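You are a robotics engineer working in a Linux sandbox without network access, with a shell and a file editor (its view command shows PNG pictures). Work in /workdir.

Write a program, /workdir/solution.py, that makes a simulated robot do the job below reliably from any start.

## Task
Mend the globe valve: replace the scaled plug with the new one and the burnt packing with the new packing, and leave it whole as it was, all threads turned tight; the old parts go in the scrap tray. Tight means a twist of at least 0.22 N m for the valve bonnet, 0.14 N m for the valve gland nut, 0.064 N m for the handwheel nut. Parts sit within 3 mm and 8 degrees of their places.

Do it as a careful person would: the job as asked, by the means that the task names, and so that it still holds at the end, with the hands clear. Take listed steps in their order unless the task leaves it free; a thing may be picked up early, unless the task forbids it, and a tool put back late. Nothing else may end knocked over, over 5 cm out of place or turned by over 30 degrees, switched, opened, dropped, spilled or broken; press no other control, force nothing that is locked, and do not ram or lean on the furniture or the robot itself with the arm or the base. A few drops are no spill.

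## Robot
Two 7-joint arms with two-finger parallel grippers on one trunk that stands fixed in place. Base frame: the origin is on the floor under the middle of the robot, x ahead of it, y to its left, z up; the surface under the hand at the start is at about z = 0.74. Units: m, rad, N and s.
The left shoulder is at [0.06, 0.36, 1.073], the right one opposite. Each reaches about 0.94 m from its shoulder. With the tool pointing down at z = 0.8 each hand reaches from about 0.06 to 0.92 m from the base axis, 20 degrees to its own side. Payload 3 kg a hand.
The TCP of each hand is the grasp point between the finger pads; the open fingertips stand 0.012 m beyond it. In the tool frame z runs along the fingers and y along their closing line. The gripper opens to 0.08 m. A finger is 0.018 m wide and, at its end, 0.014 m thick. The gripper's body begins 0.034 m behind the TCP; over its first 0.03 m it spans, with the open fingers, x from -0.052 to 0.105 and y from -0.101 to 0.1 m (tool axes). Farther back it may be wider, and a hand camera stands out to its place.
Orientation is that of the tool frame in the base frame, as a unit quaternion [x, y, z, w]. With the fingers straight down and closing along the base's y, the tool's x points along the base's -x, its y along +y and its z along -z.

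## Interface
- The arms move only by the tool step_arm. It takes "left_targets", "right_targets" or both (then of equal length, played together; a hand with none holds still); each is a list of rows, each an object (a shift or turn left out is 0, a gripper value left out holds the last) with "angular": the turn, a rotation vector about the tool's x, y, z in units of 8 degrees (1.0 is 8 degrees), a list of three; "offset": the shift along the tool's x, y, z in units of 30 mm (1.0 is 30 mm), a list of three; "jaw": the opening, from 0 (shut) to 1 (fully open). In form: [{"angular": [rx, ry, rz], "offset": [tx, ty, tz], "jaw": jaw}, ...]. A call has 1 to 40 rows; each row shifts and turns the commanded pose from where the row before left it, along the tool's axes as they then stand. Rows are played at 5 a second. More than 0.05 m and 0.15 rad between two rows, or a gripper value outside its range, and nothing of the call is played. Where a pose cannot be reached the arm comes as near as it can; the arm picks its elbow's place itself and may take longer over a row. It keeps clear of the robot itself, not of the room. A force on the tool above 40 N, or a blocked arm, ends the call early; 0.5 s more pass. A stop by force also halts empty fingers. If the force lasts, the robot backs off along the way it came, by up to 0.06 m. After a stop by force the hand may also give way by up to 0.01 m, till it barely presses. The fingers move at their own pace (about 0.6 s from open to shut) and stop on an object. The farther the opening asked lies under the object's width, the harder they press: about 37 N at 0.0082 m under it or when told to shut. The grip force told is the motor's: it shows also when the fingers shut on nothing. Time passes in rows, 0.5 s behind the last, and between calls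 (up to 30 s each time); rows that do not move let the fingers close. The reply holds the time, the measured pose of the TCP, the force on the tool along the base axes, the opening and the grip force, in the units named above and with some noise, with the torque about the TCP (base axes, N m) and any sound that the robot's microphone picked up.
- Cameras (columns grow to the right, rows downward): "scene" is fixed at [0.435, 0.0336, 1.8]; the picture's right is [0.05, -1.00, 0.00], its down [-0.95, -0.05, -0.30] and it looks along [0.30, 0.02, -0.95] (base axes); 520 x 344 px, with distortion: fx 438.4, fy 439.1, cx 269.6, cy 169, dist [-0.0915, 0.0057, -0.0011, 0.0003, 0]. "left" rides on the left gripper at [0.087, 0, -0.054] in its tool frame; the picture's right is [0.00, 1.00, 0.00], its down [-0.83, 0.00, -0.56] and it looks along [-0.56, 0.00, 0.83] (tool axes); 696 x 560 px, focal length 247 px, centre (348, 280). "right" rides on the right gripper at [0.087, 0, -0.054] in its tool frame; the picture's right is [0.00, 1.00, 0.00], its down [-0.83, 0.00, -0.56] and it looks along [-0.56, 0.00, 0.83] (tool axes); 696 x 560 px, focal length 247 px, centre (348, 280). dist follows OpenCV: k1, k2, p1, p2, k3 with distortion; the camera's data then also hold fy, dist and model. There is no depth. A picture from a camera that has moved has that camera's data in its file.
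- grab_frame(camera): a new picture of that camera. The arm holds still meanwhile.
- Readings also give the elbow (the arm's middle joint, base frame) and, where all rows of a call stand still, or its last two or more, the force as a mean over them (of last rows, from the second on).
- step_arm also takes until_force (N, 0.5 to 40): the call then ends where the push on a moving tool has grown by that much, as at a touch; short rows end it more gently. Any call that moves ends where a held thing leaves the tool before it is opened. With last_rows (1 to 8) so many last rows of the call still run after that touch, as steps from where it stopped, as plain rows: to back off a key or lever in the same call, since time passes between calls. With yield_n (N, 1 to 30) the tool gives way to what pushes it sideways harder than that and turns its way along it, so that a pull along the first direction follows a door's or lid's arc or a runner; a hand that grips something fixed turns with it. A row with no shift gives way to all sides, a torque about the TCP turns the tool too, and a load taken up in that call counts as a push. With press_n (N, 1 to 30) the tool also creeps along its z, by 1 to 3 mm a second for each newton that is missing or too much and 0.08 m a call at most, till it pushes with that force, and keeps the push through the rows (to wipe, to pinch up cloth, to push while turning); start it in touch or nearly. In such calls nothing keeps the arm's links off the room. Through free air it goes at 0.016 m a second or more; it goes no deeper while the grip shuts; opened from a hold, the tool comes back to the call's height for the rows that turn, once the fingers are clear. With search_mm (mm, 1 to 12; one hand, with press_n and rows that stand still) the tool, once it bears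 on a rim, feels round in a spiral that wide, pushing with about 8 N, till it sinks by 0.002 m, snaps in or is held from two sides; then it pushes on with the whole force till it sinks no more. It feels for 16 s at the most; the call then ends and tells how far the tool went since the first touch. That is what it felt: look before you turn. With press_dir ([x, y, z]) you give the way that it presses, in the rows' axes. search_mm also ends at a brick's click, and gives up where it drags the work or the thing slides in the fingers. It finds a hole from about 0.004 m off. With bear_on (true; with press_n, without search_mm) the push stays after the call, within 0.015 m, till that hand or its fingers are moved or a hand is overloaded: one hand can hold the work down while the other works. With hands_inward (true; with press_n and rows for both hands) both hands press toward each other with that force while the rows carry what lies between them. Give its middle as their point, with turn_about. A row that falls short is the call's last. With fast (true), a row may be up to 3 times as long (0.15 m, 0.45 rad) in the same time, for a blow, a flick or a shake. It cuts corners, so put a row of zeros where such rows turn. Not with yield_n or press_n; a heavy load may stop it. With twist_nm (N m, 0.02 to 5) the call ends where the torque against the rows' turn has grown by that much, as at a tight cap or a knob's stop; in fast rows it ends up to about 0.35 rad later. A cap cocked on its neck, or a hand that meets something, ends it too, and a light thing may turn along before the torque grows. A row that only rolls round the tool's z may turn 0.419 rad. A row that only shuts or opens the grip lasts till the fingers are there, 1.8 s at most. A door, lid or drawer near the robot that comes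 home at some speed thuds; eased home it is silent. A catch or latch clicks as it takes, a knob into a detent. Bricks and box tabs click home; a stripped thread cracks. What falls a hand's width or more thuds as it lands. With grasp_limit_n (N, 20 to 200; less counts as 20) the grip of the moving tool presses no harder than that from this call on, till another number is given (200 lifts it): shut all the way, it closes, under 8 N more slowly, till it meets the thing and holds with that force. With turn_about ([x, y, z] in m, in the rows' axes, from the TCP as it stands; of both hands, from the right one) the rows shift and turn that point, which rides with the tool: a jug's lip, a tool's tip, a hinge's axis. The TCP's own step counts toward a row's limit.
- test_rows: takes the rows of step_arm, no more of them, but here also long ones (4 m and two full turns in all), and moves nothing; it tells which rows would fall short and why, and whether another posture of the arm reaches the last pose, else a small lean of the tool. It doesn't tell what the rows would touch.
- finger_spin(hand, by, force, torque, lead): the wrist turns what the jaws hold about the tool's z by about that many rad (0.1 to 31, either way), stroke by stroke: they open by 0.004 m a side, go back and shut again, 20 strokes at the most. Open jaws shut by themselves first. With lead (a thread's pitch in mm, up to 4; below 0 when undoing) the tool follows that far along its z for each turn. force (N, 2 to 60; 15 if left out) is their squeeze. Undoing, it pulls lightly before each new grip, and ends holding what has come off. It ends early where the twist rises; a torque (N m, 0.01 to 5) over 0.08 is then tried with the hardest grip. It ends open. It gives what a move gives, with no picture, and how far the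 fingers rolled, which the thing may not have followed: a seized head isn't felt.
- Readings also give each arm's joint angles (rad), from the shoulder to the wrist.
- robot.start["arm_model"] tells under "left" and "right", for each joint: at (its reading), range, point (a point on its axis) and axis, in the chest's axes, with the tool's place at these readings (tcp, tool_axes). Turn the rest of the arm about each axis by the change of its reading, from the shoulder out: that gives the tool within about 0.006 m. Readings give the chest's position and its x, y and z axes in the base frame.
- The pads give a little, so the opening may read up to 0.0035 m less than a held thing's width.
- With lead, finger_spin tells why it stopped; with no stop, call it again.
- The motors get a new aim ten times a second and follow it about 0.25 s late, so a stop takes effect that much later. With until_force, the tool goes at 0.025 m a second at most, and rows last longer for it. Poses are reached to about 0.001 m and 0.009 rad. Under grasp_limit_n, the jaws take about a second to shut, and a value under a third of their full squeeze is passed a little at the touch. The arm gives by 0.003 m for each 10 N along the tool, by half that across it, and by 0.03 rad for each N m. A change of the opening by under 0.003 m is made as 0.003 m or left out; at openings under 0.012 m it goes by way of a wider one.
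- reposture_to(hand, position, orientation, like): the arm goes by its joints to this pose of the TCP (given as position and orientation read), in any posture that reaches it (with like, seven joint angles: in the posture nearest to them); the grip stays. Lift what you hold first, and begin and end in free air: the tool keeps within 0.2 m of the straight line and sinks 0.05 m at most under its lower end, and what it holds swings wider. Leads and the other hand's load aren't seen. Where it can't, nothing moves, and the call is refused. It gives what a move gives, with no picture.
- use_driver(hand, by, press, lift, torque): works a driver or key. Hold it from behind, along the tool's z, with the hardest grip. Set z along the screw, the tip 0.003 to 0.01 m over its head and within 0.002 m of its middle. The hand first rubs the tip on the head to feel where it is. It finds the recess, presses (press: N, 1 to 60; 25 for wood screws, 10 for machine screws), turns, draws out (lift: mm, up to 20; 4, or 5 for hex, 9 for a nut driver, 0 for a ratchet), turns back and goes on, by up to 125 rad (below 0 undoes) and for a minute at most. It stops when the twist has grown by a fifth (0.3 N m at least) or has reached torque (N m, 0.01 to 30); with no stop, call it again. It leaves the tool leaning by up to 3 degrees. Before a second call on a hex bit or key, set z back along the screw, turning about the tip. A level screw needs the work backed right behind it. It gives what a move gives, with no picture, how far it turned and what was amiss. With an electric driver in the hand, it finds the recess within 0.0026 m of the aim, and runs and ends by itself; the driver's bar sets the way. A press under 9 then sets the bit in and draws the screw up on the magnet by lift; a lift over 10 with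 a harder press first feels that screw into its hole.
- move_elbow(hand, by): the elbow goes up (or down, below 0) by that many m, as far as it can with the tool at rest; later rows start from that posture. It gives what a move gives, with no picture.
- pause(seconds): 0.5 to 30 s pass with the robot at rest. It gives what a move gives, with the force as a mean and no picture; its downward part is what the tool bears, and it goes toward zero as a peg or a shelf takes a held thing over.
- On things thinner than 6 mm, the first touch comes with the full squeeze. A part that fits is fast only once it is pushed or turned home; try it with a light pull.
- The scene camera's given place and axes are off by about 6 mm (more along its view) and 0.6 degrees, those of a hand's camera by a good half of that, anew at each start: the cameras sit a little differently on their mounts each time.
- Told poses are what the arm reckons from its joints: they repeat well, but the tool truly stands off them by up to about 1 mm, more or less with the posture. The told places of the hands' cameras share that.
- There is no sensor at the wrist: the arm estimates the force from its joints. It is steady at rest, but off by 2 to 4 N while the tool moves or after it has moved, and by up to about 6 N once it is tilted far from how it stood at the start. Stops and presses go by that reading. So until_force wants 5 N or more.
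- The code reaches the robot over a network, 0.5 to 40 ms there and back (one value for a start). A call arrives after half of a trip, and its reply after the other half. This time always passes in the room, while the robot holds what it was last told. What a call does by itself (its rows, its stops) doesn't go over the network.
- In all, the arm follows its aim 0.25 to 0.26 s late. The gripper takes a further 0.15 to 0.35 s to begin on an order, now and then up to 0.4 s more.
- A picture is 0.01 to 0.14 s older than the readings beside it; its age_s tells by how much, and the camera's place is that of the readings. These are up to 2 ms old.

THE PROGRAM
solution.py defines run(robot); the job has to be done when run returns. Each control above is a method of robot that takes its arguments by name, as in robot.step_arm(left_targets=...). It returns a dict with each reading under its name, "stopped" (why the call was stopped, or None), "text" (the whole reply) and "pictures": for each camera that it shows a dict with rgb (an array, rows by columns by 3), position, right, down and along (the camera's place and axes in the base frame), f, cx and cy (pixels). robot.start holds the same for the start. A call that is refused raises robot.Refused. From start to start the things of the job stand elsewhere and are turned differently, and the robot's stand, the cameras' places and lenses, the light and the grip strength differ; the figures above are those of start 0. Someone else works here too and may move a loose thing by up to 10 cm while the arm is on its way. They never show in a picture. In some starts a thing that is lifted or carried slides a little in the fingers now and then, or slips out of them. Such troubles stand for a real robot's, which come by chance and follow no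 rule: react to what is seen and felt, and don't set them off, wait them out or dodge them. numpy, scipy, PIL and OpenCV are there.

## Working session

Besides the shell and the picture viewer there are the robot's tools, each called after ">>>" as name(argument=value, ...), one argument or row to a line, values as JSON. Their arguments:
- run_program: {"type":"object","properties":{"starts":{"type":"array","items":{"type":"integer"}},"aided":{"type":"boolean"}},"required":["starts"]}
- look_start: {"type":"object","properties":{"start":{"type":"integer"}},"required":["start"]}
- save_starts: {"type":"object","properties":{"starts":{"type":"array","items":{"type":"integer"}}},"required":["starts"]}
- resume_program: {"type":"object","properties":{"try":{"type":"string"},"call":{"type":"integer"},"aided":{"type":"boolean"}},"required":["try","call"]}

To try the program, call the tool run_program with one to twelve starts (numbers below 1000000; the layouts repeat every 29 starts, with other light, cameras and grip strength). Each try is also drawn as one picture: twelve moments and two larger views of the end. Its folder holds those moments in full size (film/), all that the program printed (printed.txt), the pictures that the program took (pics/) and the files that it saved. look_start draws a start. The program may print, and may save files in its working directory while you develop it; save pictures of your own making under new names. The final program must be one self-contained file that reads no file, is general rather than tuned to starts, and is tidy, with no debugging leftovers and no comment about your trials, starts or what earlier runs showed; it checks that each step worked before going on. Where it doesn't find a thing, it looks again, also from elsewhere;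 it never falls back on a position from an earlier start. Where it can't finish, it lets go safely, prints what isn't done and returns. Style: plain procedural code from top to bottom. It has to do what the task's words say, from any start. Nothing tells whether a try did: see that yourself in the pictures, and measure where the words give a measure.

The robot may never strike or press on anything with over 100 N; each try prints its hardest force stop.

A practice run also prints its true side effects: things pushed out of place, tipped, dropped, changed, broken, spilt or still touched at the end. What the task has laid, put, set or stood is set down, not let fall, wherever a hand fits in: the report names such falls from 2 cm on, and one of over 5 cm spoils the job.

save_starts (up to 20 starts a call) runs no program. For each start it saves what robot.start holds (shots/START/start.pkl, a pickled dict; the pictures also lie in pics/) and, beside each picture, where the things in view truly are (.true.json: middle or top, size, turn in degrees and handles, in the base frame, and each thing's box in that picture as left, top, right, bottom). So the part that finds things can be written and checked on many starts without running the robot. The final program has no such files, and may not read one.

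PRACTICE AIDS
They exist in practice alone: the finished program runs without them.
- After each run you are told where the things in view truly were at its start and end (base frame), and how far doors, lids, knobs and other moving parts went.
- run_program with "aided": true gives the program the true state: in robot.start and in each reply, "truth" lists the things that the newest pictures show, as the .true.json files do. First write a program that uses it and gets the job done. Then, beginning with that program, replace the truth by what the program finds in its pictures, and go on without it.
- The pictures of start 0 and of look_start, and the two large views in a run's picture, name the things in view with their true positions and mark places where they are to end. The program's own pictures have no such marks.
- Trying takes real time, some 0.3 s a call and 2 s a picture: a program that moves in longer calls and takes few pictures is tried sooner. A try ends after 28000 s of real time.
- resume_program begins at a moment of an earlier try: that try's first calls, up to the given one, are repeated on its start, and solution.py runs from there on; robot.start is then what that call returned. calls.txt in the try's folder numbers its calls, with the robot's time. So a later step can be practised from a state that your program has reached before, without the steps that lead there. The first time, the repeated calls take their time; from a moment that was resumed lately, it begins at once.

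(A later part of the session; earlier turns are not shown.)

>>> resume_program(
  try="runs/010_start1",
  call=99,
  aided=true,
)

```text
start 1: the program ran to its end; ended at 399 s after 55 calls; force stops 0; side effects: none; picture: runs/011_start1/film.png
truly, at the start (base frame, m): new plug middle [0.574, 0.22, 0.774], turned 75.0 degrees; new packing middle [0.648, 0.367, 0.745], turned 31.0 degrees; red handwheel middle [0.635, -0.02, 0.9], turned -90.0 degrees; wheel washer middle [0.635, -0.02, 0.907], turned -90.0 degrees; valve bonnet middle [0.635, -0.02, 0.836], turned -90.0 degrees; valve gland nut middle [0.635, -0.02, 0.868], turned -90.0 degrees; handwheel nut middle [0.635, -0.02, 0.916], turned -90.0 degrees; globe scrap top [0.661, -0.273, 0.744], turned -114.0 degrees; scrap tray middle [0.661, -0.273, 0.751], turned -114.0 degrees; valve spares board middle [0.622, 0.217, 0.75], turned -85.0 degrees; globe valve body middle [0.635, -0.02, 0.781], turned -90.0 degrees
truly, at the end (base frame, m): new plug middle [0.574, 0.22, 0.774], turned 75.0 degrees; new packing middle [0.648, 0.367, 0.745], turned 31.0 degrees; valve spindle middle [0.634, -0.019, 0.87], turned -95.0 degrees; gland follower middle [0.43, -0.201, 0.744], turned -89.0 degrees; red handwheel middle [0.5, -0.101, 0.745], turned -89.0 degrees; wheel washer middle [0.499, -0.101, 0.752], turned -90.0 degrees; valve bonnet middle [0.634, -0.019, 0.837], turned -125.0 degrees; valve gland nut middle [0.5, -0.281, 0.756], turned 90.0 degrees; handwheel nut middle [0.5, -0.201, 0.746], turned -90.0 degrees; burnt packing middle [0.664, -0.273, 0.749], turned -96.0 degrees; globe scrap top [0.661, -0.273, 0.744], turned -114.0 degrees; globe valve body middle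 [0.634, -0.019, 0.781], turned -90.0 degrees; valve spares board middle [0.622, 0.217, 0.75], turned -85.0 degrees; globe valve leaflet middle [0.886, -0.049, 0.873], turned -84.0 degrees; scrap tray middle [0.661, -0.273, 0.751], turned -114.0 degrees
[ 0.3 -0.3 -0.1] F=[1.4, 1.0, 4.9] M=[-0.15, 0.01, -0.38] w=0.0282 gf=38.4 q7=-1.646
[380.9] r turn {'fast': True}: p=[ 0.6317 -0.0222  0.8488] att=[  55.   38. -180.] e=[0.4 0.  0.2] F=[1.9, -1.8, 3.2] M=[0.08, 0.1, -0.07] w=0.0282 gf=37.8 q7=-3.014
[-0.168, 0.768, 0.559, 2.033, -0.909, -0.112, -3.014]
     T valve spindle [0.635, -0.019, 0.87] [0.018, 0.018, 0.092] -95.0 0 [0.824, 0.915]
     T valve bonnet [0.634, -0.019, 0.837] [0.041, 0.041, 0.048] 21.0 0 [0.813, 0.861]
[382.0] r jaw 0.04 : p=[ 0.6324 -0.0214  0.8474] att=[  55.   38. -180.] e=[ 0.  -0.2  0. ] F=[-1.5, -0.3, 1.5] M=[0.01, -0.15, -0.28] w=0.0403 gf=0.1 q7=-3.007
[384.9] r back {'fast': True}: p=[ 0.6318 -0.0171  0.8475] att=[ -55.   38. -180.] e=[ 0.2 -0.1  0.1] F=[-0.1, 0.6, 0.7] M=[-0.17, 0.03, -0.23] w=0.0403 gf=0.1 q7=-1.667
[1.566, 1.171, -1.089, 1.705, 0.421, 0.845, -1.667]
[386.0] r jaw 0 : p=[ 0.6325 -0.0165  0.8484] att=[ -55.   38. -180.] e=[ 0.3 -0.3  0.1] F=[3.6, 2.3, 2.9] M=[-0.06, 0.11, -0.37] w=0.0291 gf=37.8 q7=-1.667
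[388.8] r turn {'fast': True}: p=[ 0.6325 -0.021   0.8488] att=[  55.   38. -180.] e=[0.2 0.  0.1] F=[0.3, 2.2, 3.9] M=[-0.1, 0.02, -0.17] w=0.0288 gf=37.9 q7=-3.063
[-0.154, 0.763, 0.553, 2.04, -0.852, -0.113, -3.063]
     T valve spindle [0.634, -0.019, 0.87] [0.018, 0.018, 0.092] -95.0 0 [0.824, 0.915]
     T valve bonnet [0.634, -0.019, 0.837] [0.041, 0.041, 0.048] 128.0 0 [0.813, 0.861]
[390.1] r jaw 0.04 : p=[ 0.6323 -0.0208  0.8479] att=[  55.   38. -180.] e=[0.2 0.  0.1] F=[-0.7, 0.3, 2.6] M=[-0.03, -0.02, -0.26] w=0.04 gf=0.0 q7=-3.063
[393.6] r back {'fast': True}: p=[ 0.6317 -0.0171  0.8479] att=[ -55.   38. -180.] e=[0.  0.1 0.2] F=[0.1, -0.9, 1.4] M=[0.18, 0.02, -0.26] w=0.04 gf=0.0 q7=-1.667
[1.56, 1.164, -1.084, 1.703, 0.408, 0.848, -1.667]
[394.7] r jaw 0 : p=[ 0.6326 -0.0164  0.8492] att=[ -55.   38. -180.] e=[ 0.1 -0.   0.3] F=[2.5, 0.8, 3.0] M=[0.11, 0.03, -0.38] w=0.0282 gf=38.2 q7=-1.665
[397.5] r turn {'fast': True}: p=[ 0.6326 -0.0208  0.8497] att=[  55.   38. -180.] e=[ 0.5 -0.2  0.1] F=[0.8, 2.0, 4.1] M=[0.2, 0.0, -0.25] w=0.0282 gf=38.0 q7=-3.061
[-0.145, 0.757, 0.543, 2.042, -0.846, -0.126, -3.061]
     T valve spindle [0.634, -0.019, 0.87] [0.018, 0.018, 0.092] -95.0 0 [0.824, 0.915]
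     T valve bonnet [0.634, -0.019, 0.837] [0.041, 0.041, 0.048] -125.0 0 [0.813, 0.861]
[399.1] r jaw 0.04 : p=[ 0.6326 -0.0207  0.8497] att=[  55.   38. -180.] e=[ 0.4 -0.2  0.2] F=[-1.4, 0.0, 0.8] M=[0.07, -0.09, -0.22] w=0.0403 gf=0.1 q7=-3.061
```

```bash
cd /workdir && d=$(ls -d runs/* | tail -1); echo $d; cat $d/printed.txt | cut -c1-230; tail -1 $d/calls.txt
```

```text
runs/011_start1
[321.3] l begin: p=[0.6113 0.1145 0.912 ] att=[-80.  56.   0.] e=[-0.1 -0.1 -0.3] F=[1.7, -1.4, -3.7] M=[-0.19, 0.09, -0.38] w=0.08 gf=0.0 q7=-2.346
[321.3] r begin: p=[ 0.6349 -0.0196  0.9608] att=[230.   0.   0.] e=[-0.   0.1 -0.4] F=[-0.2, 0.2, -0.3] M=[-0.28, -0.17, -0.29] w=0.0288 gf=38.2 q7=-3.114
[323.9] r go None {'fast': True}: p=[ 0.6349 -0.0193  0.9603] att=[0. 0. 0.] e=[-0.5 -0.1  1.1] F=[-1.0, 1.1, -1.2] M=[-0.05, -0.26, -0.11] w=0.0288 gf=38.1 q7=0.607
[325.4] r go [ 0.5  -0.28  0.96] {'fast': True}: p=[ 0.5    -0.2806  0.9605] att=[0. 0. 0.] e=[-0.5 -0.1  0.3] F=[0.7, 0.9, -0.9] M=[-0.21, 0.12, -0.14] w=0.0288 gf=38.0 q7=0.162
[326.5] r go [ 0.5   -0.28   0.785] {'fast': True}: p=[ 0.5007 -0.2814  0.7858] att=[0. 0. 0.] e=[-0.3 -0.1  0.5] F=[0.2, 0.0, 0.3] M=[-0.09, 0.17, -0.13] w=0.0288 gf=37.8 q7=0.26
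[328.1] r go [ 0.5  -0.28  0.77] {'until_force': 5}: p=[ 0.5    -0.2808  0.7758] att=[0. 0. 0.] e=[-0.3  0.   0. ] F=[-0.7, 0.0, 0.9] M=[-0.06, -0.05, 0.0] w=0.0288 gf=38.0 q7=0.274
     | stopped in row 5 (right hand): the force on the tool changed by as much as was asked; the commanded pose now lies on the row's line, as far along as the tool got
[329.2] r jaw 0.045 : p=[ 0.4999 -0.2808  0.7758] att=[0. 0. 0.] e=[-0.3  0.   0. ] F=[-0.4, 0.4, 0.4] M=[-0.08, -0.06, -0.01] w=0.0448 gf=0.1 q7=0.274
[330.3] r go [ 0.5  -0.28  0.95] {'fast': True}: p=[ 0.5005 -0.2813  0.9497] att=[0. 0. 0.] e=[ 0.2 -0.3  0. ] F=[0.0, 0.1, -0.4] M=[-0.14, -0.02, -0.07] w=0.0448 gf=0.1 q7=0.155
[331.8] r go [ 0.635 -0.02   0.94 ] {'fast': True}: p=[ 0.6343 -0.0205  0.9415] att=[0. 0. 0.] e=[-0.3  0.2 -0.1] F=[-0.6, 0.4, 0.6] M=[-0.18, -0.11, -0.13] w=0.0317 gf=0.0 q7=0.63
[333.1] r go [ 0.635  -0.02    0.8845] : p=[ 0.635  -0.0206  0.8852] att=[0. 0. 0.] e=[-0.1  0.1  0. ] F=[-1.1, -0.6, 1.5] M=[0.0, -0.37, -0.08] w=0.0317 gf=0.1 q7=0.642
[334.5] r jaw 0 : p=[ 0.6349 -0.0205  0.8853] att=[0. 0. 0.] e=[-0.1  0.1  0. ] F=[-1.3, -0.7, 1.6] M=[0.02, -0.37, -0.09] w=0.0166 gf=38.3 q7=0.642
[337.4] r go [ 0.635 -0.02   0.94 ] {'until_force': 15}: p=[ 0.6352 -0.0201  0.9402] att=[0. 0. 0.] e=[-0.1  0.1  0. ] F=[-1.3, 0.6, 0.3] M=[-0.17, -0.19, -0.23] w=0.0166 gf=38.1 q7=0.625
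     T valve spindle [0.635, -0.019, 0.87] [0.018, 0.018, 0.092] -94.0 0 [0.824, 0.915]
     T gland follower [0.635, -0.02, 0.93] [0.017, 0.017, 0.009] -89.0 0 [0.926, 0.935]
     T burnt packing [0.635, -0.02, 0.866] [0.017, 0.017, 0.011] -88.0 0 [0.86, 0.871]
[339.9] r go [ 0.43 -0.2   0.94] {'fast': True}: p=[ 0.4308 -0.2003  0.9395] att=[0. 0. 0.] e=[-0.1  0.1  0. ] F=[0.0, 0.2, -0.2] M=[-0.26, 0.0, -0.13] w=0.0166 gf=38.1 q7=0.349
[341.8] r go [ 0.43  -0.2    0.765] {'fast': True}: p=[ 0.4303 -0.2006  0.7647] att=[0. 0. 0.] e=[ 0.1 -0.1  0.1] F=[-0.5, 0.1, 0.6] M=[-0.09, -0.12, -0.15] w=0.0166 gf=37.7 q7=0.6
[343.4] r go [ 0.43 -0.2   0.75] {'until_force': 5}: p=[ 0.4306 -0.2006  0.7542] att=[0. 0. 0.] e=[0.  0.  0.1] F=[0.0, -0.1, 2.3] M=[-0.07, -0.13, 0.03] w=0.0166 gf=38.6 q7=0.609
     | stopped in row 5 (right hand): the force on the tool changed by as much as was asked; the commanded pose now lies on the row's line, as far along as the tool got
[344.6] r jaw 0.035 : p=[ 0.4306 -0.2006  0.7542] att=[0. 0. 0.] e=[0.  0.  0.1] F=[0.4, 0.1, 1.2] M=[-0.08, -0.12, 0.04] w=0.0346 gf=0.1 q7=0.609
     T gland follower [0.43, -0.201, 0.744] [0.017, 0.017, 0.009] -89.0 0 [0.74, 0.749]
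[346.9] r go [ 0.5  -0.1   0.95] {'fast': True}: p=[ 0.4998 -0.1007  0.9495] att=[0. 0. 0.] e=[0.  0.  0.1] F=[-0.2, 0.7, 0.5] M=[-0.19, -0.13, -0.16] w=0.0346 gf=0.2 q7=0.552
[349.7] r go None {'fast': True}: p=[ 0.4998 -0.0999  0.9506] att=[   0.    0. -180.] e=[ 0.2 -0.   0. ] F=[0.7, 0.6, 0.7] M=[-0.05, -0.01, 0.02] w=0.0346 gf=0.0 q7=-2.583
[351.5] r go [ 0.595 -0.035  0.93 ] : p=[ 0.5941 -0.0347  0.9309] att=[  20.   38. -180.] e=[ 0.2 -0.   0. ] F=[0.3, -0.9, 1.6] M=[-0.04, 0.15, -0.11] w=0.0346 gf=0.1 q7=-1.592
[352.4] r go [ 0.605  -0.031   0.8755] : p=[ 0.6046 -0.0311  0.8767] att=[  20.   38. -180.] e=[ 0.2 -0.  -0.1] F=[1.0, 1.2, 1.1] M=[-0.1, 0.08, -0.28] w=0.0346 gf=0.1 q7=-1.19
[354.3] r go [ 0.6333 -0.0206  0.8759] {'until_force': 8}: p=[ 0.6334 -0.0207  0.876 ] att=[  20.   38. -180.] e=[ 0.2  0.1 -0.1] F=[0.6, -0.3, 1.6] M=[-0.09, -0.07, -0.24] w=0.0346 gf=0.0 q7=-1.44
[0.536, 0.559, -0.138, 1.925, -1.6, -0.016, -1.44]
[355.9] r jaw 0 : p=[ 0.6334 -0.0207  0.8758] att=[  20.   38. -180.] e=[0.2 0.1 0. ] F=[-0.5, -0.3, 1.7] M=[-0.12, -0.15, -0.2] w=0.017 gf=38.1 q7=-1.435
[359.0] r go [ 0.6333 -0.0206  0.9409] {'until_force': 25}: p=[ 0.6336 -0.0208  0.9412] att=[  20.   38. -180.] e=[0.2 0.1 0. ] F=[0.3, 1.2, 2.1] M=[-0.09, -0.02, -0.13] w=0.017 gf=38.0 q7=-1.899
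     T valve spindle [0.635, -0.02, 0.87] [0.018, 0.018, 0.092] -95.0 0 [0.824, 0.915]
     T burnt packing [0.635, -0.02, 0.931] [0.017, 0.017, 0.011] -86.0 0 [0.925, 0.936]
[361.1] r go [ 0.661 -0.273  0.93 ] : p=[ 0.6618 -0.2727  0.9294] att=[  10.   30. -180.] e=[ 0.3  0.  -0.1] F=[-0.5, 0.7, 1.9] M=[-0.06, 0.06, -0.32] w=0.017 gf=38.4 q7=-2.618
[362.8] r go [ 0.661 -0.273  0.785] : p=[ 0.6616 -0.2719  0.7843] att=[  10.   38. -180.] e=[0.  0.  0.1] F=[0.2, -0.3, 2.0] M=[-0.02, 0.17, -0.16] w=0.017 gf=38.4 q7=-2.456
[365.3] r go [ 0.661 -0.273  0.755] {'until_force': 5}: p=[ 0.6626 -0.2728  0.7599] att=[  10.   38. -180.] e=[ 0.1  0.  -0. ] F=[0.0, -0.3, 1.2] M=[-0.05, 0.1, -0.22] w=0.017 gf=38.4 q7=-2.665
     | stopped in row 10 (right hand): the force on the tool changed by as much as was asked; the commanded pose now lies on the row's line, as far along as the tool got
[366.4] r jaw 0.03 : p=[ 0.6625 -0.2727  0.7599] att=[  10.   38. -180.] e=[ 0.1  0.  -0. ] F=[0.0, -0.3, 1.2] M=[-0.05, 0.1, -0.22] w=0.0301 gf=0.0 q7=-2.665
     T burnt packing [0.664, -0.273, 0.749] [0.017, 0.017, 0.011] -96.0 0 [0.744, 0.755]
[368.0] r go [ 0.6 -0.2  0.9] : p=[ 0.5988 -0.2008  0.8991] att=[  10.   38. -180.] e=[ 0.1  0.  -0. ] F=[0.3, 0.2, 2.2] M=[0.02, 0.07, -0.25] w=0.0451 gf=0.1 q7=-2.738
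[369.5] r go [ 0.585 -0.038  0.87 ] : p=[ 0.5841 -0.0375  0.87  ] att=[  20.   38. -180.] e=[-0.2 -0.1  0. ] F=[-0.1, -0.1, 2.1] M=[0.01, -0.06, -0.25] w=0.0451 gf=0.0 q7=-2.67
[371.0] l go [0.5817 0.2824 0.9119] : p=[0.5812 0.2824 0.9122] att=[-80.  56.   0.] e=[ 0.2  0.1 -0. ] F=[1.0, -0.2, -3.4] M=[-0.24, 0.1, -0.23] w=0.08 gf=0.1 q7=-2.435
[373.9] r go [ 0.6321 -0.0211  0.8469] {'until_force': 8}: p=[ 0.631  -0.0209  0.8469] att=[  20.   38. -180.] e=[-0.1 -0.1  0.1] F=[-1.0, -0.1, 1.8] M=[0.03, -0.11, -0.12] w=0.0451 gf=0.1 q7=-2.634
[376.5] r back {'fast': True}: p=[ 0.6321 -0.016   0.8467] att=[ -55.   38. -180.] e=[ 0.2 -0.3 -0.1] F=[1.5, 0.6, 1.4] M=[-0.22, 0.18, -0.31] w=0.0451 gf=0.1 q7=-1.646
[1.555, 1.159, -1.073, 1.703, 0.394, 0.841, -1.646]
[378.2] r jaw 0 : p=[ 0.6322 -0.0161  0.8483] att=[ -55.   38. -180.] e=[ 0.3 -0.3 -0.1] F=[1.4, 1.0, 4.9] M=[-0.15, 0.01, -0.38] w=0.0282 gf=38.4 q7=-1.646
[380.9] r turn {'fast': True}: p=[ 0.6317 -0.0222  0.8488] att=[  55.   38. -180.] e=[0.4 0.  0.2] F=[1.9, -1.8, 3.2] M=[0.08, 0.1, -0.07] w=0.0282 gf=37.8 q7=-3.014
[-0.168, 0.768, 0.559, 2.033, -0.909, -0.112, -3.014]
     T valve spindle [0.635, -0.019, 0.87] [0.018, 0.018, 0.092] -95.0 0 [0.824, 0.915]
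     T valve bonnet [0.634, -0.019, 0.837] [0.041, 0.041, 0.048] 21.0 0 [0.813, 0.861]
[382.0] r jaw 0.04 : p=[ 0.6324 -0.0214  0.8474] att=[  55.   38. -180.] e=[ 0.  -0.2  0. ] F=[-1.5, -0.3, 1.5] M=[0.01, -0.15, -0.28] w=0.0403 gf=0.1 q7=-3.007
[384.9] r back {'fast': True}: p=[ 0.6318 -0.0171  0.8475] att=[ -55.   38. -180.] e=[ 0.2 -0.1  0.1] F=[-0.1, 0.6, 0.7] M=[-0.17, 0.03, -0.23] w=0.0403 gf=0.1 q7=-1.667
[1.566, 1.171, -1.089, 1.705, 0.421, 0.845, -1.667]
[386.0] r jaw 0 : p=[ 0.6325 -0.0165  0.8484] att=[ -55.   38. -180.] e=[ 0.3 -0.3  0.1] F=[3.6, 2.3, 2.9] M=[-0.06, 0.11, -0.37] w=0.0291 gf=37.8 q7=-1.667
[388.8] r turn {'fast': True}: p=[ 0.6325 -0.021   0.8488] att=[  55.   38. -180.] e=[0.2 0.  0.1] F=[0.3, 2.2, 3.9] M=[-0.1, 0.02, -0.17] w=0.0288 gf=37.9 q7=-3.063
[-0.154, 0.763, 0.553, 2.04, -0.852, -0.113, -3.063]
     T valve spindle [0.634, -0.019, 0.87] [0.018, 0.018, 0.092] -95.0 0 [0.824, 0.915]
     T valve bonnet [0.634, -0.019, 0.837] [0.041, 0.041, 0.048] 128.0 0 [0.813, 0.861]
[390.1] r jaw 0.04 : p=[ 0.6323 -0.0208  0.8479] att=[  55.   38. -180.] e=[0.2 0.  0.1] F=[-0.7, 0.3, 2.6] M=[-0.03, -0.02, -0.26] w=0.04 gf=0.0 q7=-3.063
[393.6] r back {'fast': True}: p=[ 0.6317 -0.0171  0.8479] att=[ -55.   38. -180.] e=[0.  0.1 0.2] F=[0.1, -0.9, 1.4] M=[0.18, 0.02, -0.26] w=0.04 gf=0.0 q7=-1.667
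[1.56, 1.164, -1.084, 1.703, 0.408, 0.848, -1.667]
[394.7] r jaw 0 : p=[ 0.6326 -0.0164  0.8492] att=[ -55.   38. -180.] e=[ 0.1 -0.   0.3] F=[2.5, 0.8, 3.0] M=[0.11, 0.03, -0.38] w=0.0282 gf=38.2 q7=-1.665
[397.5] r turn {'fast': True}: p=[ 0.6326 -0.0208  0.8497] att=[  55.   38. -180.] e=[ 0.5 -0.2  0.1] F=[0.8, 2.0, 4.1] M=[0.2, 0.0, -0.25] w=0.0282 gf=38.0 q7=-3.061
[-0.145, 0.757, 0.543, 2.042, -0.846, -0.126, -3.061]
     T valve spindle [0.634, -0.019, 0.87] [0.018, 0.018, 0.092] -95.0 0 [0.824, 0.915]
     T valve bonnet [0.634, -0.019, 0.837] [0.041, 0.041, 0.048] -125.0 0 [0.813, 0.861]
[399.1] r jaw 0.04 : p=[ 0.6326 -0.0207  0.8497] att=[  55.   38. -180.] e=[ 0.4 -0.2  0.2] F=[-1.4, 0.0, 0.8] M=[0.07, -0.09, -0.22] w=0.0403 gf=0.1 q7=-3.061
154 399.1 s step_arm
```

```bash
cd /workdir; ls; ls dev runs; cat dev/lib1.py; cat dev/kin.py
```

```text
dev
pics
runs
shots
solution.py
start0
dev:
kin.py
lib0.py
lib1.py
mont.py
rect.py
t1.py

runs:
003_start1
004_start1
005_start1
006_start1
007_start1
008_start1
009_start1
010_start1
011_start1
import numpy as np, pickle, time
from scipy.spatial.transform import Rotation as Rot
from PIL import Image
np.set_printoptions(precision=4, suppress=True, linewidth=200)
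S = {}
AIM = {}
G = {}
DOWN = np.diag([-1., 1., -1.])
class Fail(Exception): pass
def upd(r):
    S.update({k: v for k, v in r.items() if k != 'pictures'})
    return r
def pose(h):
    return np.array(S[h+'_position']), Rot.from_quat(S[h+'_orientation']).as_matrix()
def frame(att):
    az, tilt, roll = att
    return Rot.from_euler('ZY', [az, -tilt], degrees=True).as_matrix() @ DOWN @ Rot.from_euler('z', roll, degrees=True).as_matrix()
def sync(h, att=None):
    p, R = pose(h)
    AIM[h] = [p, R, np.array(AIM[h][2] if att is None else att, float)]
KNOWN = ('time','left_','right_','chest','left joints','right joints')
def brief(tag, h, r=None):
    p, R = pose(h)
    e = np.degrees(Rot.from_matrix(R@frame(AIM[h][2]).T).as_rotvec()).round(1)
    print(f"[{S['time']:.1f}] {h[0]} {tag}: p={p} att={AIM[h][2].round(0)} e={e} F={S[h+'_contact_force']} M={S[h+'_moment']} w={S[h+'_opening']} gf={S[h+'_finger_force']} q7={S[h+'_joint angles'][6]}")
    if r is not None:
        for l in r['text'].split('\n'):
            if not l.startswith(KNOWN): print('     |', l)
def J(w): return {'jaw': float(np.clip(w/0.08, 0, 1))}
def path(h, p1=None, att1=None, step=0.045, ang=0.14, w=None):
    p0, R0, a0 = AIM[h]
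    p1 = p0 if p1 is None else np.array(p1, float)
    a1 = a0 if att1 is None else np.array(att1, float)
    fix = Rot.from_matrix(R0@frame(a0).T).as_rotvec()
    turn = sum(Rot.from_matrix(frame(a0+(a1-a0)*i/8).T@frame(a0+(a1-a0)*(i+1)/8)).magnitude() for i in range(8))+np.linalg.norm(fix)
    n = max(1, int(np.ceil(max(np.linalg.norm(p1-p0)/step, turn/ang)-1e-6)))
    rows = []; R = R0
    for i in range(1, n+1):
        Rn = Rot.from_rotvec(fix*(1-i/n)).as_matrix()@frame(a0+(a1-a0)*i/n)
        row = {'offset': (R.T@(p1-p0)/n/0.03).tolist(), 'angular': (Rot.from_matrix(R.T@Rn).as_rotvec()/np.radians(8)).tolist()}
        if w is not None: row.update(J(w))
        rows.append(row); R = Rn
    AIM[h] = [p1, R, a1]
    return rows
def play(h, rows, tag='', **kw):
    for i in range(0, len(rows), 40):
        r = upd(G['robot'].step_arm(**{h+'_targets': rows[i:i+40]}, **kw))
        short = 'out of reach' in r['text']
        if r['stopped'] or short: break
    brief(f"{tag} {kw or ''}", h, r)
    if short: raise Fail('short')
    if r['stopped']: sync(h)
    return r
def go(h, p=None, att=None, step=0.045, ang=0.14, w=None, **kw):
    return play(h, path(h, p, att, step, ang, w), f'go {None if p is None else np.array(p)}', **kw)
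def jaw(h, w, **kw):
    return play(h, [J(w)], f'jaw {w}', **kw)
def repost(h, p, att, like=None):
    kw = {} if like is None else {'like': list(map(float, like))}
    r = upd(G['robot'].reposture_to(hand=h, position=list(map(float, p)), orientation=Rot.from_matrix(frame(att)).as_quat().tolist(), **kw))
    AIM[h] = [np.array(p, float), frame(att), np.array(att, float)]
    brief(f'repost {np.array(p)}', h, r); print('     q', S[h+'_joint angles'])
def snap(cam, name):
    r = upd(G['robot'].grab_frame(camera=cam))
    pic = r['pictures'][cam]
    Image.fromarray(pic['rgb']).save(name+'.png')
    pickle.dump(dict(pic=pic, state={k: v for k, v in r.items() if k != 'pictures'}), open(name+'.pkl', 'wb'))
    return pic
def camlook(target, az, el, dist):
    att = (az, 56-el, 0); R = frame(att)
    cam = np.array(target) - dist*(R@np.array([-0.56, 0, 0.83]))
    return cam - R@np.array([0.087, 0, -0.054]), att
def T1(*names):
    for t in S.get('truth', []):
        if (not names or any(n in t['name'] for n in names)) and 'centre' in t: print('     T', t['name'], t.get('centre'), t['size'], t['yaw'], t.get('tilt'), t.get('foot_top_z'))
def begin(robot, la, ra):
    G['robot'] = robot; upd(robot.start); sync('left', la); sync('right', ra)
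    brief('begin', 'left'); brief('begin', 'right')
def rodr(a, t):
    K = np.array([[0, -a[2], a[1]], [a[2], 0, -a[0]], [-a[1], a[0], 0]])
    return np.eye(3) + np.sin(t)*K + (1-np.cos(t))*K@K
def fk(M, q):
    R = np.eye(3); t = np.array([0, 0, 1.073]); P = []; A = []
    for i in range(7):
        a = np.array(M['axis'][i]); a = a/np.linalg.norm(a); p = np.array(M['point'][i])
        P.append(R@p+t); A.append(R@a)
        Q = rodr(a, q[i]-M['at'][i])
        t = t + R@(p-Q@p); R = R@Q
    return R@np.array(M['tcp'])+t, R@np.array(M['tool_axes']).T, np.array(P), np.array(A)
def ik(M, p, R, q0, n=80, margin=0.05):
    lo, hi = np.array(M['range']).T
    q = np.clip(np.array(q0, float), lo+margin, hi-margin)
    for _ in range(n):
        pp, RR, P, A = fk(M, q)
        e = np.r_[p-pp, 0.3*Rot.from_matrix(R@RR.T).as_rotvec()]
        if np.linalg.norm(e) < 2e-4: return q
        J = np.vstack([np.cross(A, pp-P).T, 0.3*A.T])
        dq = J.T@np.linalg.solve(J@J.T+1e-4*np.eye(6), e)
        bad = ((q+dq > hi-margin) | (q+dq < lo+margin))
        if bad.any():
            J[:, bad] *= 0.05
            dq = J.T@np.linalg.solve(J@J.T+1e-4*np.eye(6), e); dq[bad] *= 0.05
        q = np.clip(q+dq*min(1, 0.5/np.abs(dq).max()), lo+margin, hi-margin)
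    return None
```

```bash
cd /workdir; diff dev/lib1.py runs/011_start1/solution.py | head -120; cat dev/mont.py; cat dev/rect.py; tail -30 runs/011_start1/printed.txt; ls runs/011_start1 runs/011_start1/pics | head -80
```

```text
78a79,138
> def run(robot):
>     begin(robot, (-80, 56, 0), (230, 0, 0))
>     x, y = 0.635, -0.02
>     h = 'right'
>     go(h, None, (0, 0, 0), ang=0.44, fast=True)
>     go(h, [0.50, -0.28, 0.96], step=0.06, fast=True)
>     go(h, [0.50, -0.28, 0.785], step=0.06, fast=True)
>     go(h, [0.50, -0.28, 0.77], step=0.003, until_force=5)
>     jaw(h, 0.045)
>     go(h, [0.50, -0.28, 0.95], step=0.06, fast=True)
>     go(h, [x, y, 0.94], w=0.032, step=0.06, fast=True)
>     go(h, [x, y, 0.8845], step=0.015)
>     snap(h, 'e0')
>     jaw(h, 0)
>     go(h, [x, y, 0.94], step=0.005, until_force=15)
>     snap(h, 'e1'); T1('follower', 'burnt', 'spindle')
>     go(h, [0.43, -0.2, 0.94], step=0.06, fast=True)
>     go(h, [0.43, -0.2, 0.765], step=0.06, fast=True)
>     go(h, [0.43, -0.2, 0.75], step=0.003, until_force=5)
>     jaw(h, 0.035)
>     snap(h, 'e2'); T1('follower')
>     go(h, [0.5, -0.1, 0.95], step=0.06, fast=True)
>     go(h, None, (0, 0, -180), ang=0.44, fast=True)
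>     go(h, [x-0.04, y-0.015, 0.93], (20, 38, -180))
>     go(h, [x-0.03, y-0.011, 0.8755])
>     snap(h, 'e3')
>     z = frame((20, 38, -180))[:, 2]
>     P = np.array([x, y, 0.8735]) - 0.003*z
>     go(h, P, step=0.01, until_force=8)
>     print(S['right_joint angles'])
>     snap(h, 'e4'); snap('left', 'e4l')
>     jaw(h, 0)
>     go(h, P+[0, 0, 0.065], step=0.005, until_force=25)
>     snap(h, 'e5'); T1('burnt', 'spindle'); snap('left', 'e5l')
>     go(h, [0.661, -0.273, 0.93], (10, 30, -180))
>     go(h, [0.661, -0.273, 0.785], (10, 38, -180))
>     go(h, [0.661, -0.273, 0.755], step=0.003, until_force=5)
>     jaw(h, 0.03)
>     snap(h, 'e6'); T1('burnt')
>     go(h, [0.6, -0.2, 0.9], w=0.045)
>     go(h, [x-0.05, y-0.018, 0.87], (20, 38, -180))
>     go('left', *camlook([x, y, 0.87], -80, 0, 0.40))
>     B = np.array([x, y, 0.843])
>     def at(az): return B - 0.005*frame((az, 38, -180))[:, 2]
>     go(h, at(20), step=0.01, until_force=8)
>     snap(h, 'e7'); snap('left', 'e7l')
>     def orbit(a1, dz=0, ang=10):
>         nonlocal B
>         a0 = AIM[h][2][0]; n = int(np.ceil(abs(a1-a0)/ang)); rows = []
>         for i in range(1, n+1):
>             B = B+[0, 0, dz/n]
>             a = a0+(a1-a0)*i/n
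>             rows += path(h, at(a), (a, 38, -180), ang=0.44)
>         return rows
>     for i in range(3):
>         play(h, orbit(-55), 'back', fast=True); print(S['right_joint angles'])
>         jaw(h, 0)
>         play(h, orbit(55, 0.0005), 'turn', fast=True); print(S['right_joint angles'])
>         snap(h, f'e8{i}'); T1('bonnet', 'spindle')
>         jaw(h, 0.04)
import sys
from PIL import Image, ImageDraw
# usage: mont.py dir cols scale name[:x0,y0,x1,y1] ...   (pictures are turned by 180 degrees unless the name ends in !)
d=sys.argv[1]; cols=int(sys.argv[2]); sc=float(sys.argv[3])
ims=[]
for a in sys.argv[4:]:
    n,*c=a.split(':')
    rot=not n.endswith('!'); n=n.rstrip('!')
    im=Image.open(f'{d}/{n}.png').convert('RGB')
    if rot: im=im.rotate(180)
    if c: im=im.crop(tuple(map(int,c[0].split(','))))
    im=im.resize((int(im.width*sc),int(im.height*sc)),Image.LANCZOS)
    ImageDraw.Draw(im).text((3,3),n,fill=(255,255,0))
    ims.append(im)
w=max(i.width for i in ims); h=max(i.height for i in ims)
W=Image.new('RGB',(w*cols,h*((len(ims)+cols-1)//cols)))
for i,im in enumerate(ims): W.paste(im,(w*(i%cols),h*(i//cols)))
W.save('/workdir/pics/m.png')
import sys, pickle, numpy as np, cv2
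def project(c, P):
    d = np.asarray(P, float) - c['position']
    z = d@c['along']
    return np.stack([c['cx']+c['f']*(d@c['right'])/z, c['cy']+c['f']*(d@c['down'])/z], -1)
def side(c, V, z0, z1, w, sc=6):
    """picture on the upright plane through V that faces the camera; sc px per mm"""
    n = np.array([V[0]-c['position'][0], V[1]-c['position'][1], 0]); n /= np.linalg.norm(n)
    u = np.array([n[1], -n[0], 0])
    s = np.arange(-w, w, 0.001/sc); z = np.arange(z1, z0, -0.001/sc)
    P = np.array([V[0], V[1], 0]) + s[None, :, None]*u + z[:, None, None]*np.array([0, 0, 1])
    uv = project(c, P).astype(np.float32)
    im = cv2.remap(c['rgb'], uv[..., 0]-0.5, uv[..., 1]-0.5, cv2.INTER_CUBIC)
    for zz in range(int(np.ceil(z0*1000)), int(z1*1000)+1):
        r = int(round((z1*1000-zz)*sc))
        cv2.line(im, (0, r), (14 if zz % 5 == 0 else 6, r), (0, 255, 0), 1)
        if zz % 10 == 0:
            cv2.putText(im, str(zz), (16, r+4), 0, 0.4, (0, 255, 0)); im[max(0, min(r, im.shape[0]-1)), ::6] = (0, 255, 0)
    for ss in range(-int(w*100)*10, int(w*1000)+1, 10):
        k = int(round((ss+w*1000)*sc))
        if 0 <= k < im.shape[1]: im[::6, k] = (0, 255, 255); cv2.putText(im, str(ss), (k-8, 12), 0, 0.4, (0, 255, 255))
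    return im
def top(c, V, z, w, sc=6):
    s = np.arange(w, -w, -0.001/sc)
    P = np.array([V[0], V[1], z]) + s[:, None, None]*np.array([1, 0, 0]) + s[None, :, None]*np.array([0, 1, 0])
    uv = project(c, P).astype(np.float32)
    im = cv2.remap(c['rgb'], uv[..., 0]-0.5, uv[..., 1]-0.5, cv2.INTER_CUBIC)
    for ss in range(-int(w*100)*10, int(w*1000)+1, 10):
        k = int(round((ss+w*1000)*sc))
        if 0 <= k < im.shape[1]: im[::6, k] = (0, 255, 255); im[k, ::6] = (0, 255, 255)
    return im
def load(f): return pickle.load(open(f+'.pkl', 'rb'))['pic']
def save(ims, f='/workdir/pics/m.png'):
    h = max(i.shape[0] for i in ims)
    cv2.imwrite(f, np.hstack([np.pad(i, ((0, h-i.shape[0]), (0, 4), (0, 0))) for i in ims])[..., ::-1])
[366.4] r jaw 0.03 : p=[ 0.6625 -0.2727  0.7599] att=[  10.   38. -180.] e=[ 0.1  0.  -0. ] F=[0.0, -0.3, 1.2] M=[-0.05, 0.1, -0.22] w=0.0301 gf=0.0 q7=-2.665
     T burnt packing [0.664, -0.273, 0.749] [0.017, 0.017, 0.011] -96.0 0 [0.744, 0.755]
[368.0] r go [ 0.6 -0.2  0.9] : p=[ 0.5988 -0.2008  0.8991] att=[  10.   38. -180.] e=[ 0.1  0.  -0. ] F=[0.3, 0.2, 2.2] M=[0.02, 0.07, -0.25] w=0.0451 gf=0.1 q7=-2.738
[369.5] r go [ 0.585 -0.038  0.87 ] : p=[ 0.5841 -0.0375  0.87  ] att=[  20.   38. -180.] e=[-0.2 -0.1  0. ] F=[-0.1, -0.1, 2.1] M=[0.01, -0.06, -0.25] w=0.0451 gf=0.0 q7=-2.67
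[371.0] l go [0.5817 0.2824 0.9119] : p=[0.5812 0.2824 0.9122] att=[-80.  56.   0.] e=[ 0.2  0.1 -0. ] F=[1.0, -0.2, -3.4] M=[-0.24, 0.1, -0.23] w=0.08 gf=0.1 q7=-2.435
[373.9] r go [ 0.6321 -0.0211  0.8469] {'until_force': 8}: p=[ 0.631  -0.0209  0.8469] att=[  20.   38. -180.] e=[-0.1 -0.1  0.1] F=[-1.0, -0.1, 1.8] M=[0.03, -0.11, -0.12] w=0.0451 gf=0.1 q7=-2.634
[376.5] r back {'fast': True}: p=[ 0.6321 -0.016   0.8467] att=[ -55.   38. -180.] e=[ 0.2 -0.3 -0.1] F=[1.5, 0.6, 1.4] M=[-0.22, 0.18, -0.31] w=0.0451 gf=0.1 q7=-1.646
[1.555, 1.159, -1.073, 1.703, 0.394, 0.841, -1.646]
[378.2] r jaw 0 : p=[ 0.6322 -0.0161  0.8483] att=[ -55.   38. -180.] e=[ 0.3 -0.3 -0.1] F=[1.4, 1.0, 4.9] M=[-0.15, 0.01, -0.38] w=0.0282 gf=38.4 q7=-1.646
[380.9] r turn {'fast': True}: p=[ 0.6317 -0.0222  0.8488] att=[  55.   38. -180.] e=[0.4 0.  0.2] F=[1.9, -1.8, 3.2] M=[0.08, 0.1, -0.07] w=0.0282 gf=37.8 q7=-3.014
[-0.168, 0.768, 0.559, 2.033, -0.909, -0.112, -3.014]
     T valve spindle [0.635, -0.019, 0.87] [0.018, 0.018, 0.092] -95.0 0 [0.824, 0.915]
     T valve bonnet [0.634, -0.019, 0.837] [0.041, 0.041, 0.048] 21.0 0 [0.813, 0.861]
[382.0] r jaw 0.04 : p=[ 0.6324 -0.0214  0.8474] att=[  55.   38. -180.] e=[ 0.  -0.2  0. ] F=[-1.5, -0.3, 1.5] M=[0.01, -0.15, -0.28] w=0.0403 gf=0.1 q7=-3.007
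[384.9] r back {'fast': True}: p=[ 0.6318 -0.0171  0.8475] att=[ -55.   38. -180.] e=[ 0.2 -0.1  0.1] F=[-0.1, 0.6, 0.7] M=[-0.17, 0.03, -0.23] w=0.0403 gf=0.1 q7=-1.667
[1.566, 1.171, -1.089, 1.705, 0.421, 0.845, -1.667]
[386.0] r jaw 0 : p=[ 0.6325 -0.0165  0.8484] att=[ -55.   38. -180.] e=[ 0.3 -0.3  0.1] F=[3.6, 2.3, 2.9] M=[-0.06, 0.11, -0.37] w=0.0291 gf=37.8 q7=-1.667
[388.8] r turn {'fast': True}: p=[ 0.6325 -0.021   0.8488] att=[  55.   38. -180.] e=[0.2 0.  0.1] F=[0.3, 2.2, 3.9] M=[-0.1, 0.02, -0.17] w=0.0288 gf=37.9 q7=-3.063
[-0.154, 0.763, 0.553, 2.04, -0.852, -0.113, -3.063]
     T valve spindle [0.634, -0.019, 0.87] [0.018, 0.018, 0.092] -95.0 0 [0.824, 0.915]
     T valve bonnet [0.634, -0.019, 0.837] [0.041, 0.041, 0.048] 128.0 0 [0.813, 0.861]
[390.1] r jaw 0.04 : p=[ 0.6323 -0.0208  0.8479] att=[  55.   38. -180.] e=[0.2 0.  0.1] F=[-0.7, 0.3, 2.6] M=[-0.03, -0.02, -0.26] w=0.04 gf=0.0 q7=-3.063
[393.6] r back {'fast': True}: p=[ 0.6317 -0.0171  0.8479] att=[ -55.   38. -180.] e=[0.  0.1 0.2] F=[0.1, -0.9, 1.4] M=[0.18, 0.02, -0.26] w=0.04 gf=0.0 q7=-1.667
[1.56, 1.164, -1.084, 1.703, 0.408, 0.848, -1.667]
[394.7] r jaw 0 : p=[ 0.6326 -0.0164  0.8492] att=[ -55.   38. -180.] e=[ 0.1 -0.   0.3] F=[2.5, 0.8, 3.0] M=[0.11, 0.03, -0.38] w=0.0282 gf=38.2 q7=-1.665
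[397.5] r turn {'fast': True}: p=[ 0.6326 -0.0208  0.8497] att=[  55.   38. -180.] e=[ 0.5 -0.2  0.1] F=[0.8, 2.0, 4.1] M=[0.2, 0.0, -0.25] w=0.0282 gf=38.0 q7=-3.061
[-0.145, 0.757, 0.543, 2.042, -0.846, -0.126, -3.061]
     T valve spindle [0.634, -0.019, 0.87] [0.018, 0.018, 0.092] -95.0 0 [0.824, 0.915]
     T valve bonnet [0.634, -0.019, 0.837] [0.041, 0.041, 0.048] -125.0 0 [0.813, 0.861]
[399.1] r jaw 0.04 : p=[ 0.6326 -0.0207  0.8497] att=[  55.   38. -180.] e=[ 0.4 -0.2  0.2] F=[-1.4, 0.0, 0.8] M=[0.07, -0.09, -0.22] w=0.0403 gf=0.1 q7=-3.061
runs/011_start1:
calls.txt
e0.pkl
e0.png
e1.pkl
e1.png
e2.pkl
e2.png
e3.pkl
e3.png
e4.pkl
e4.png
e4l.pkl
e4l.png
e5.pkl
e5.png
e5l.pkl
e5l.png
e6.pkl
e6.png
e7.pkl
e7.png
e7l.pkl
e7l.png
e80.pkl
e80.png
e81.pkl
e81.png
e82.pkl
e82.png
film
film.png
pics
printed.txt
solution.py

runs/011_start1/pics:
119_left.json
119_left.png
129_right.json
129_right.png
132_right.json
132_right.png
138_right.json
138_right.png
143_right.json
143_right.png
145_right.json
145_right.png
146_left.json
146_left.png
149_right.json
149_right.png
150_left.json
150_left.png
156_right.json
156_right.png
161_right.json
161_right.png
162_left.json
162_left.png
166_right.json
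166_right.png
172_right.json
172_right.png
177_right.json
177_right.png
```

```bash
cd /workdir; python dev/mont.py runs/011_start1 3 0.8 e4! e5! e7! e82! e5l e7l
```

```text
(no output)
```

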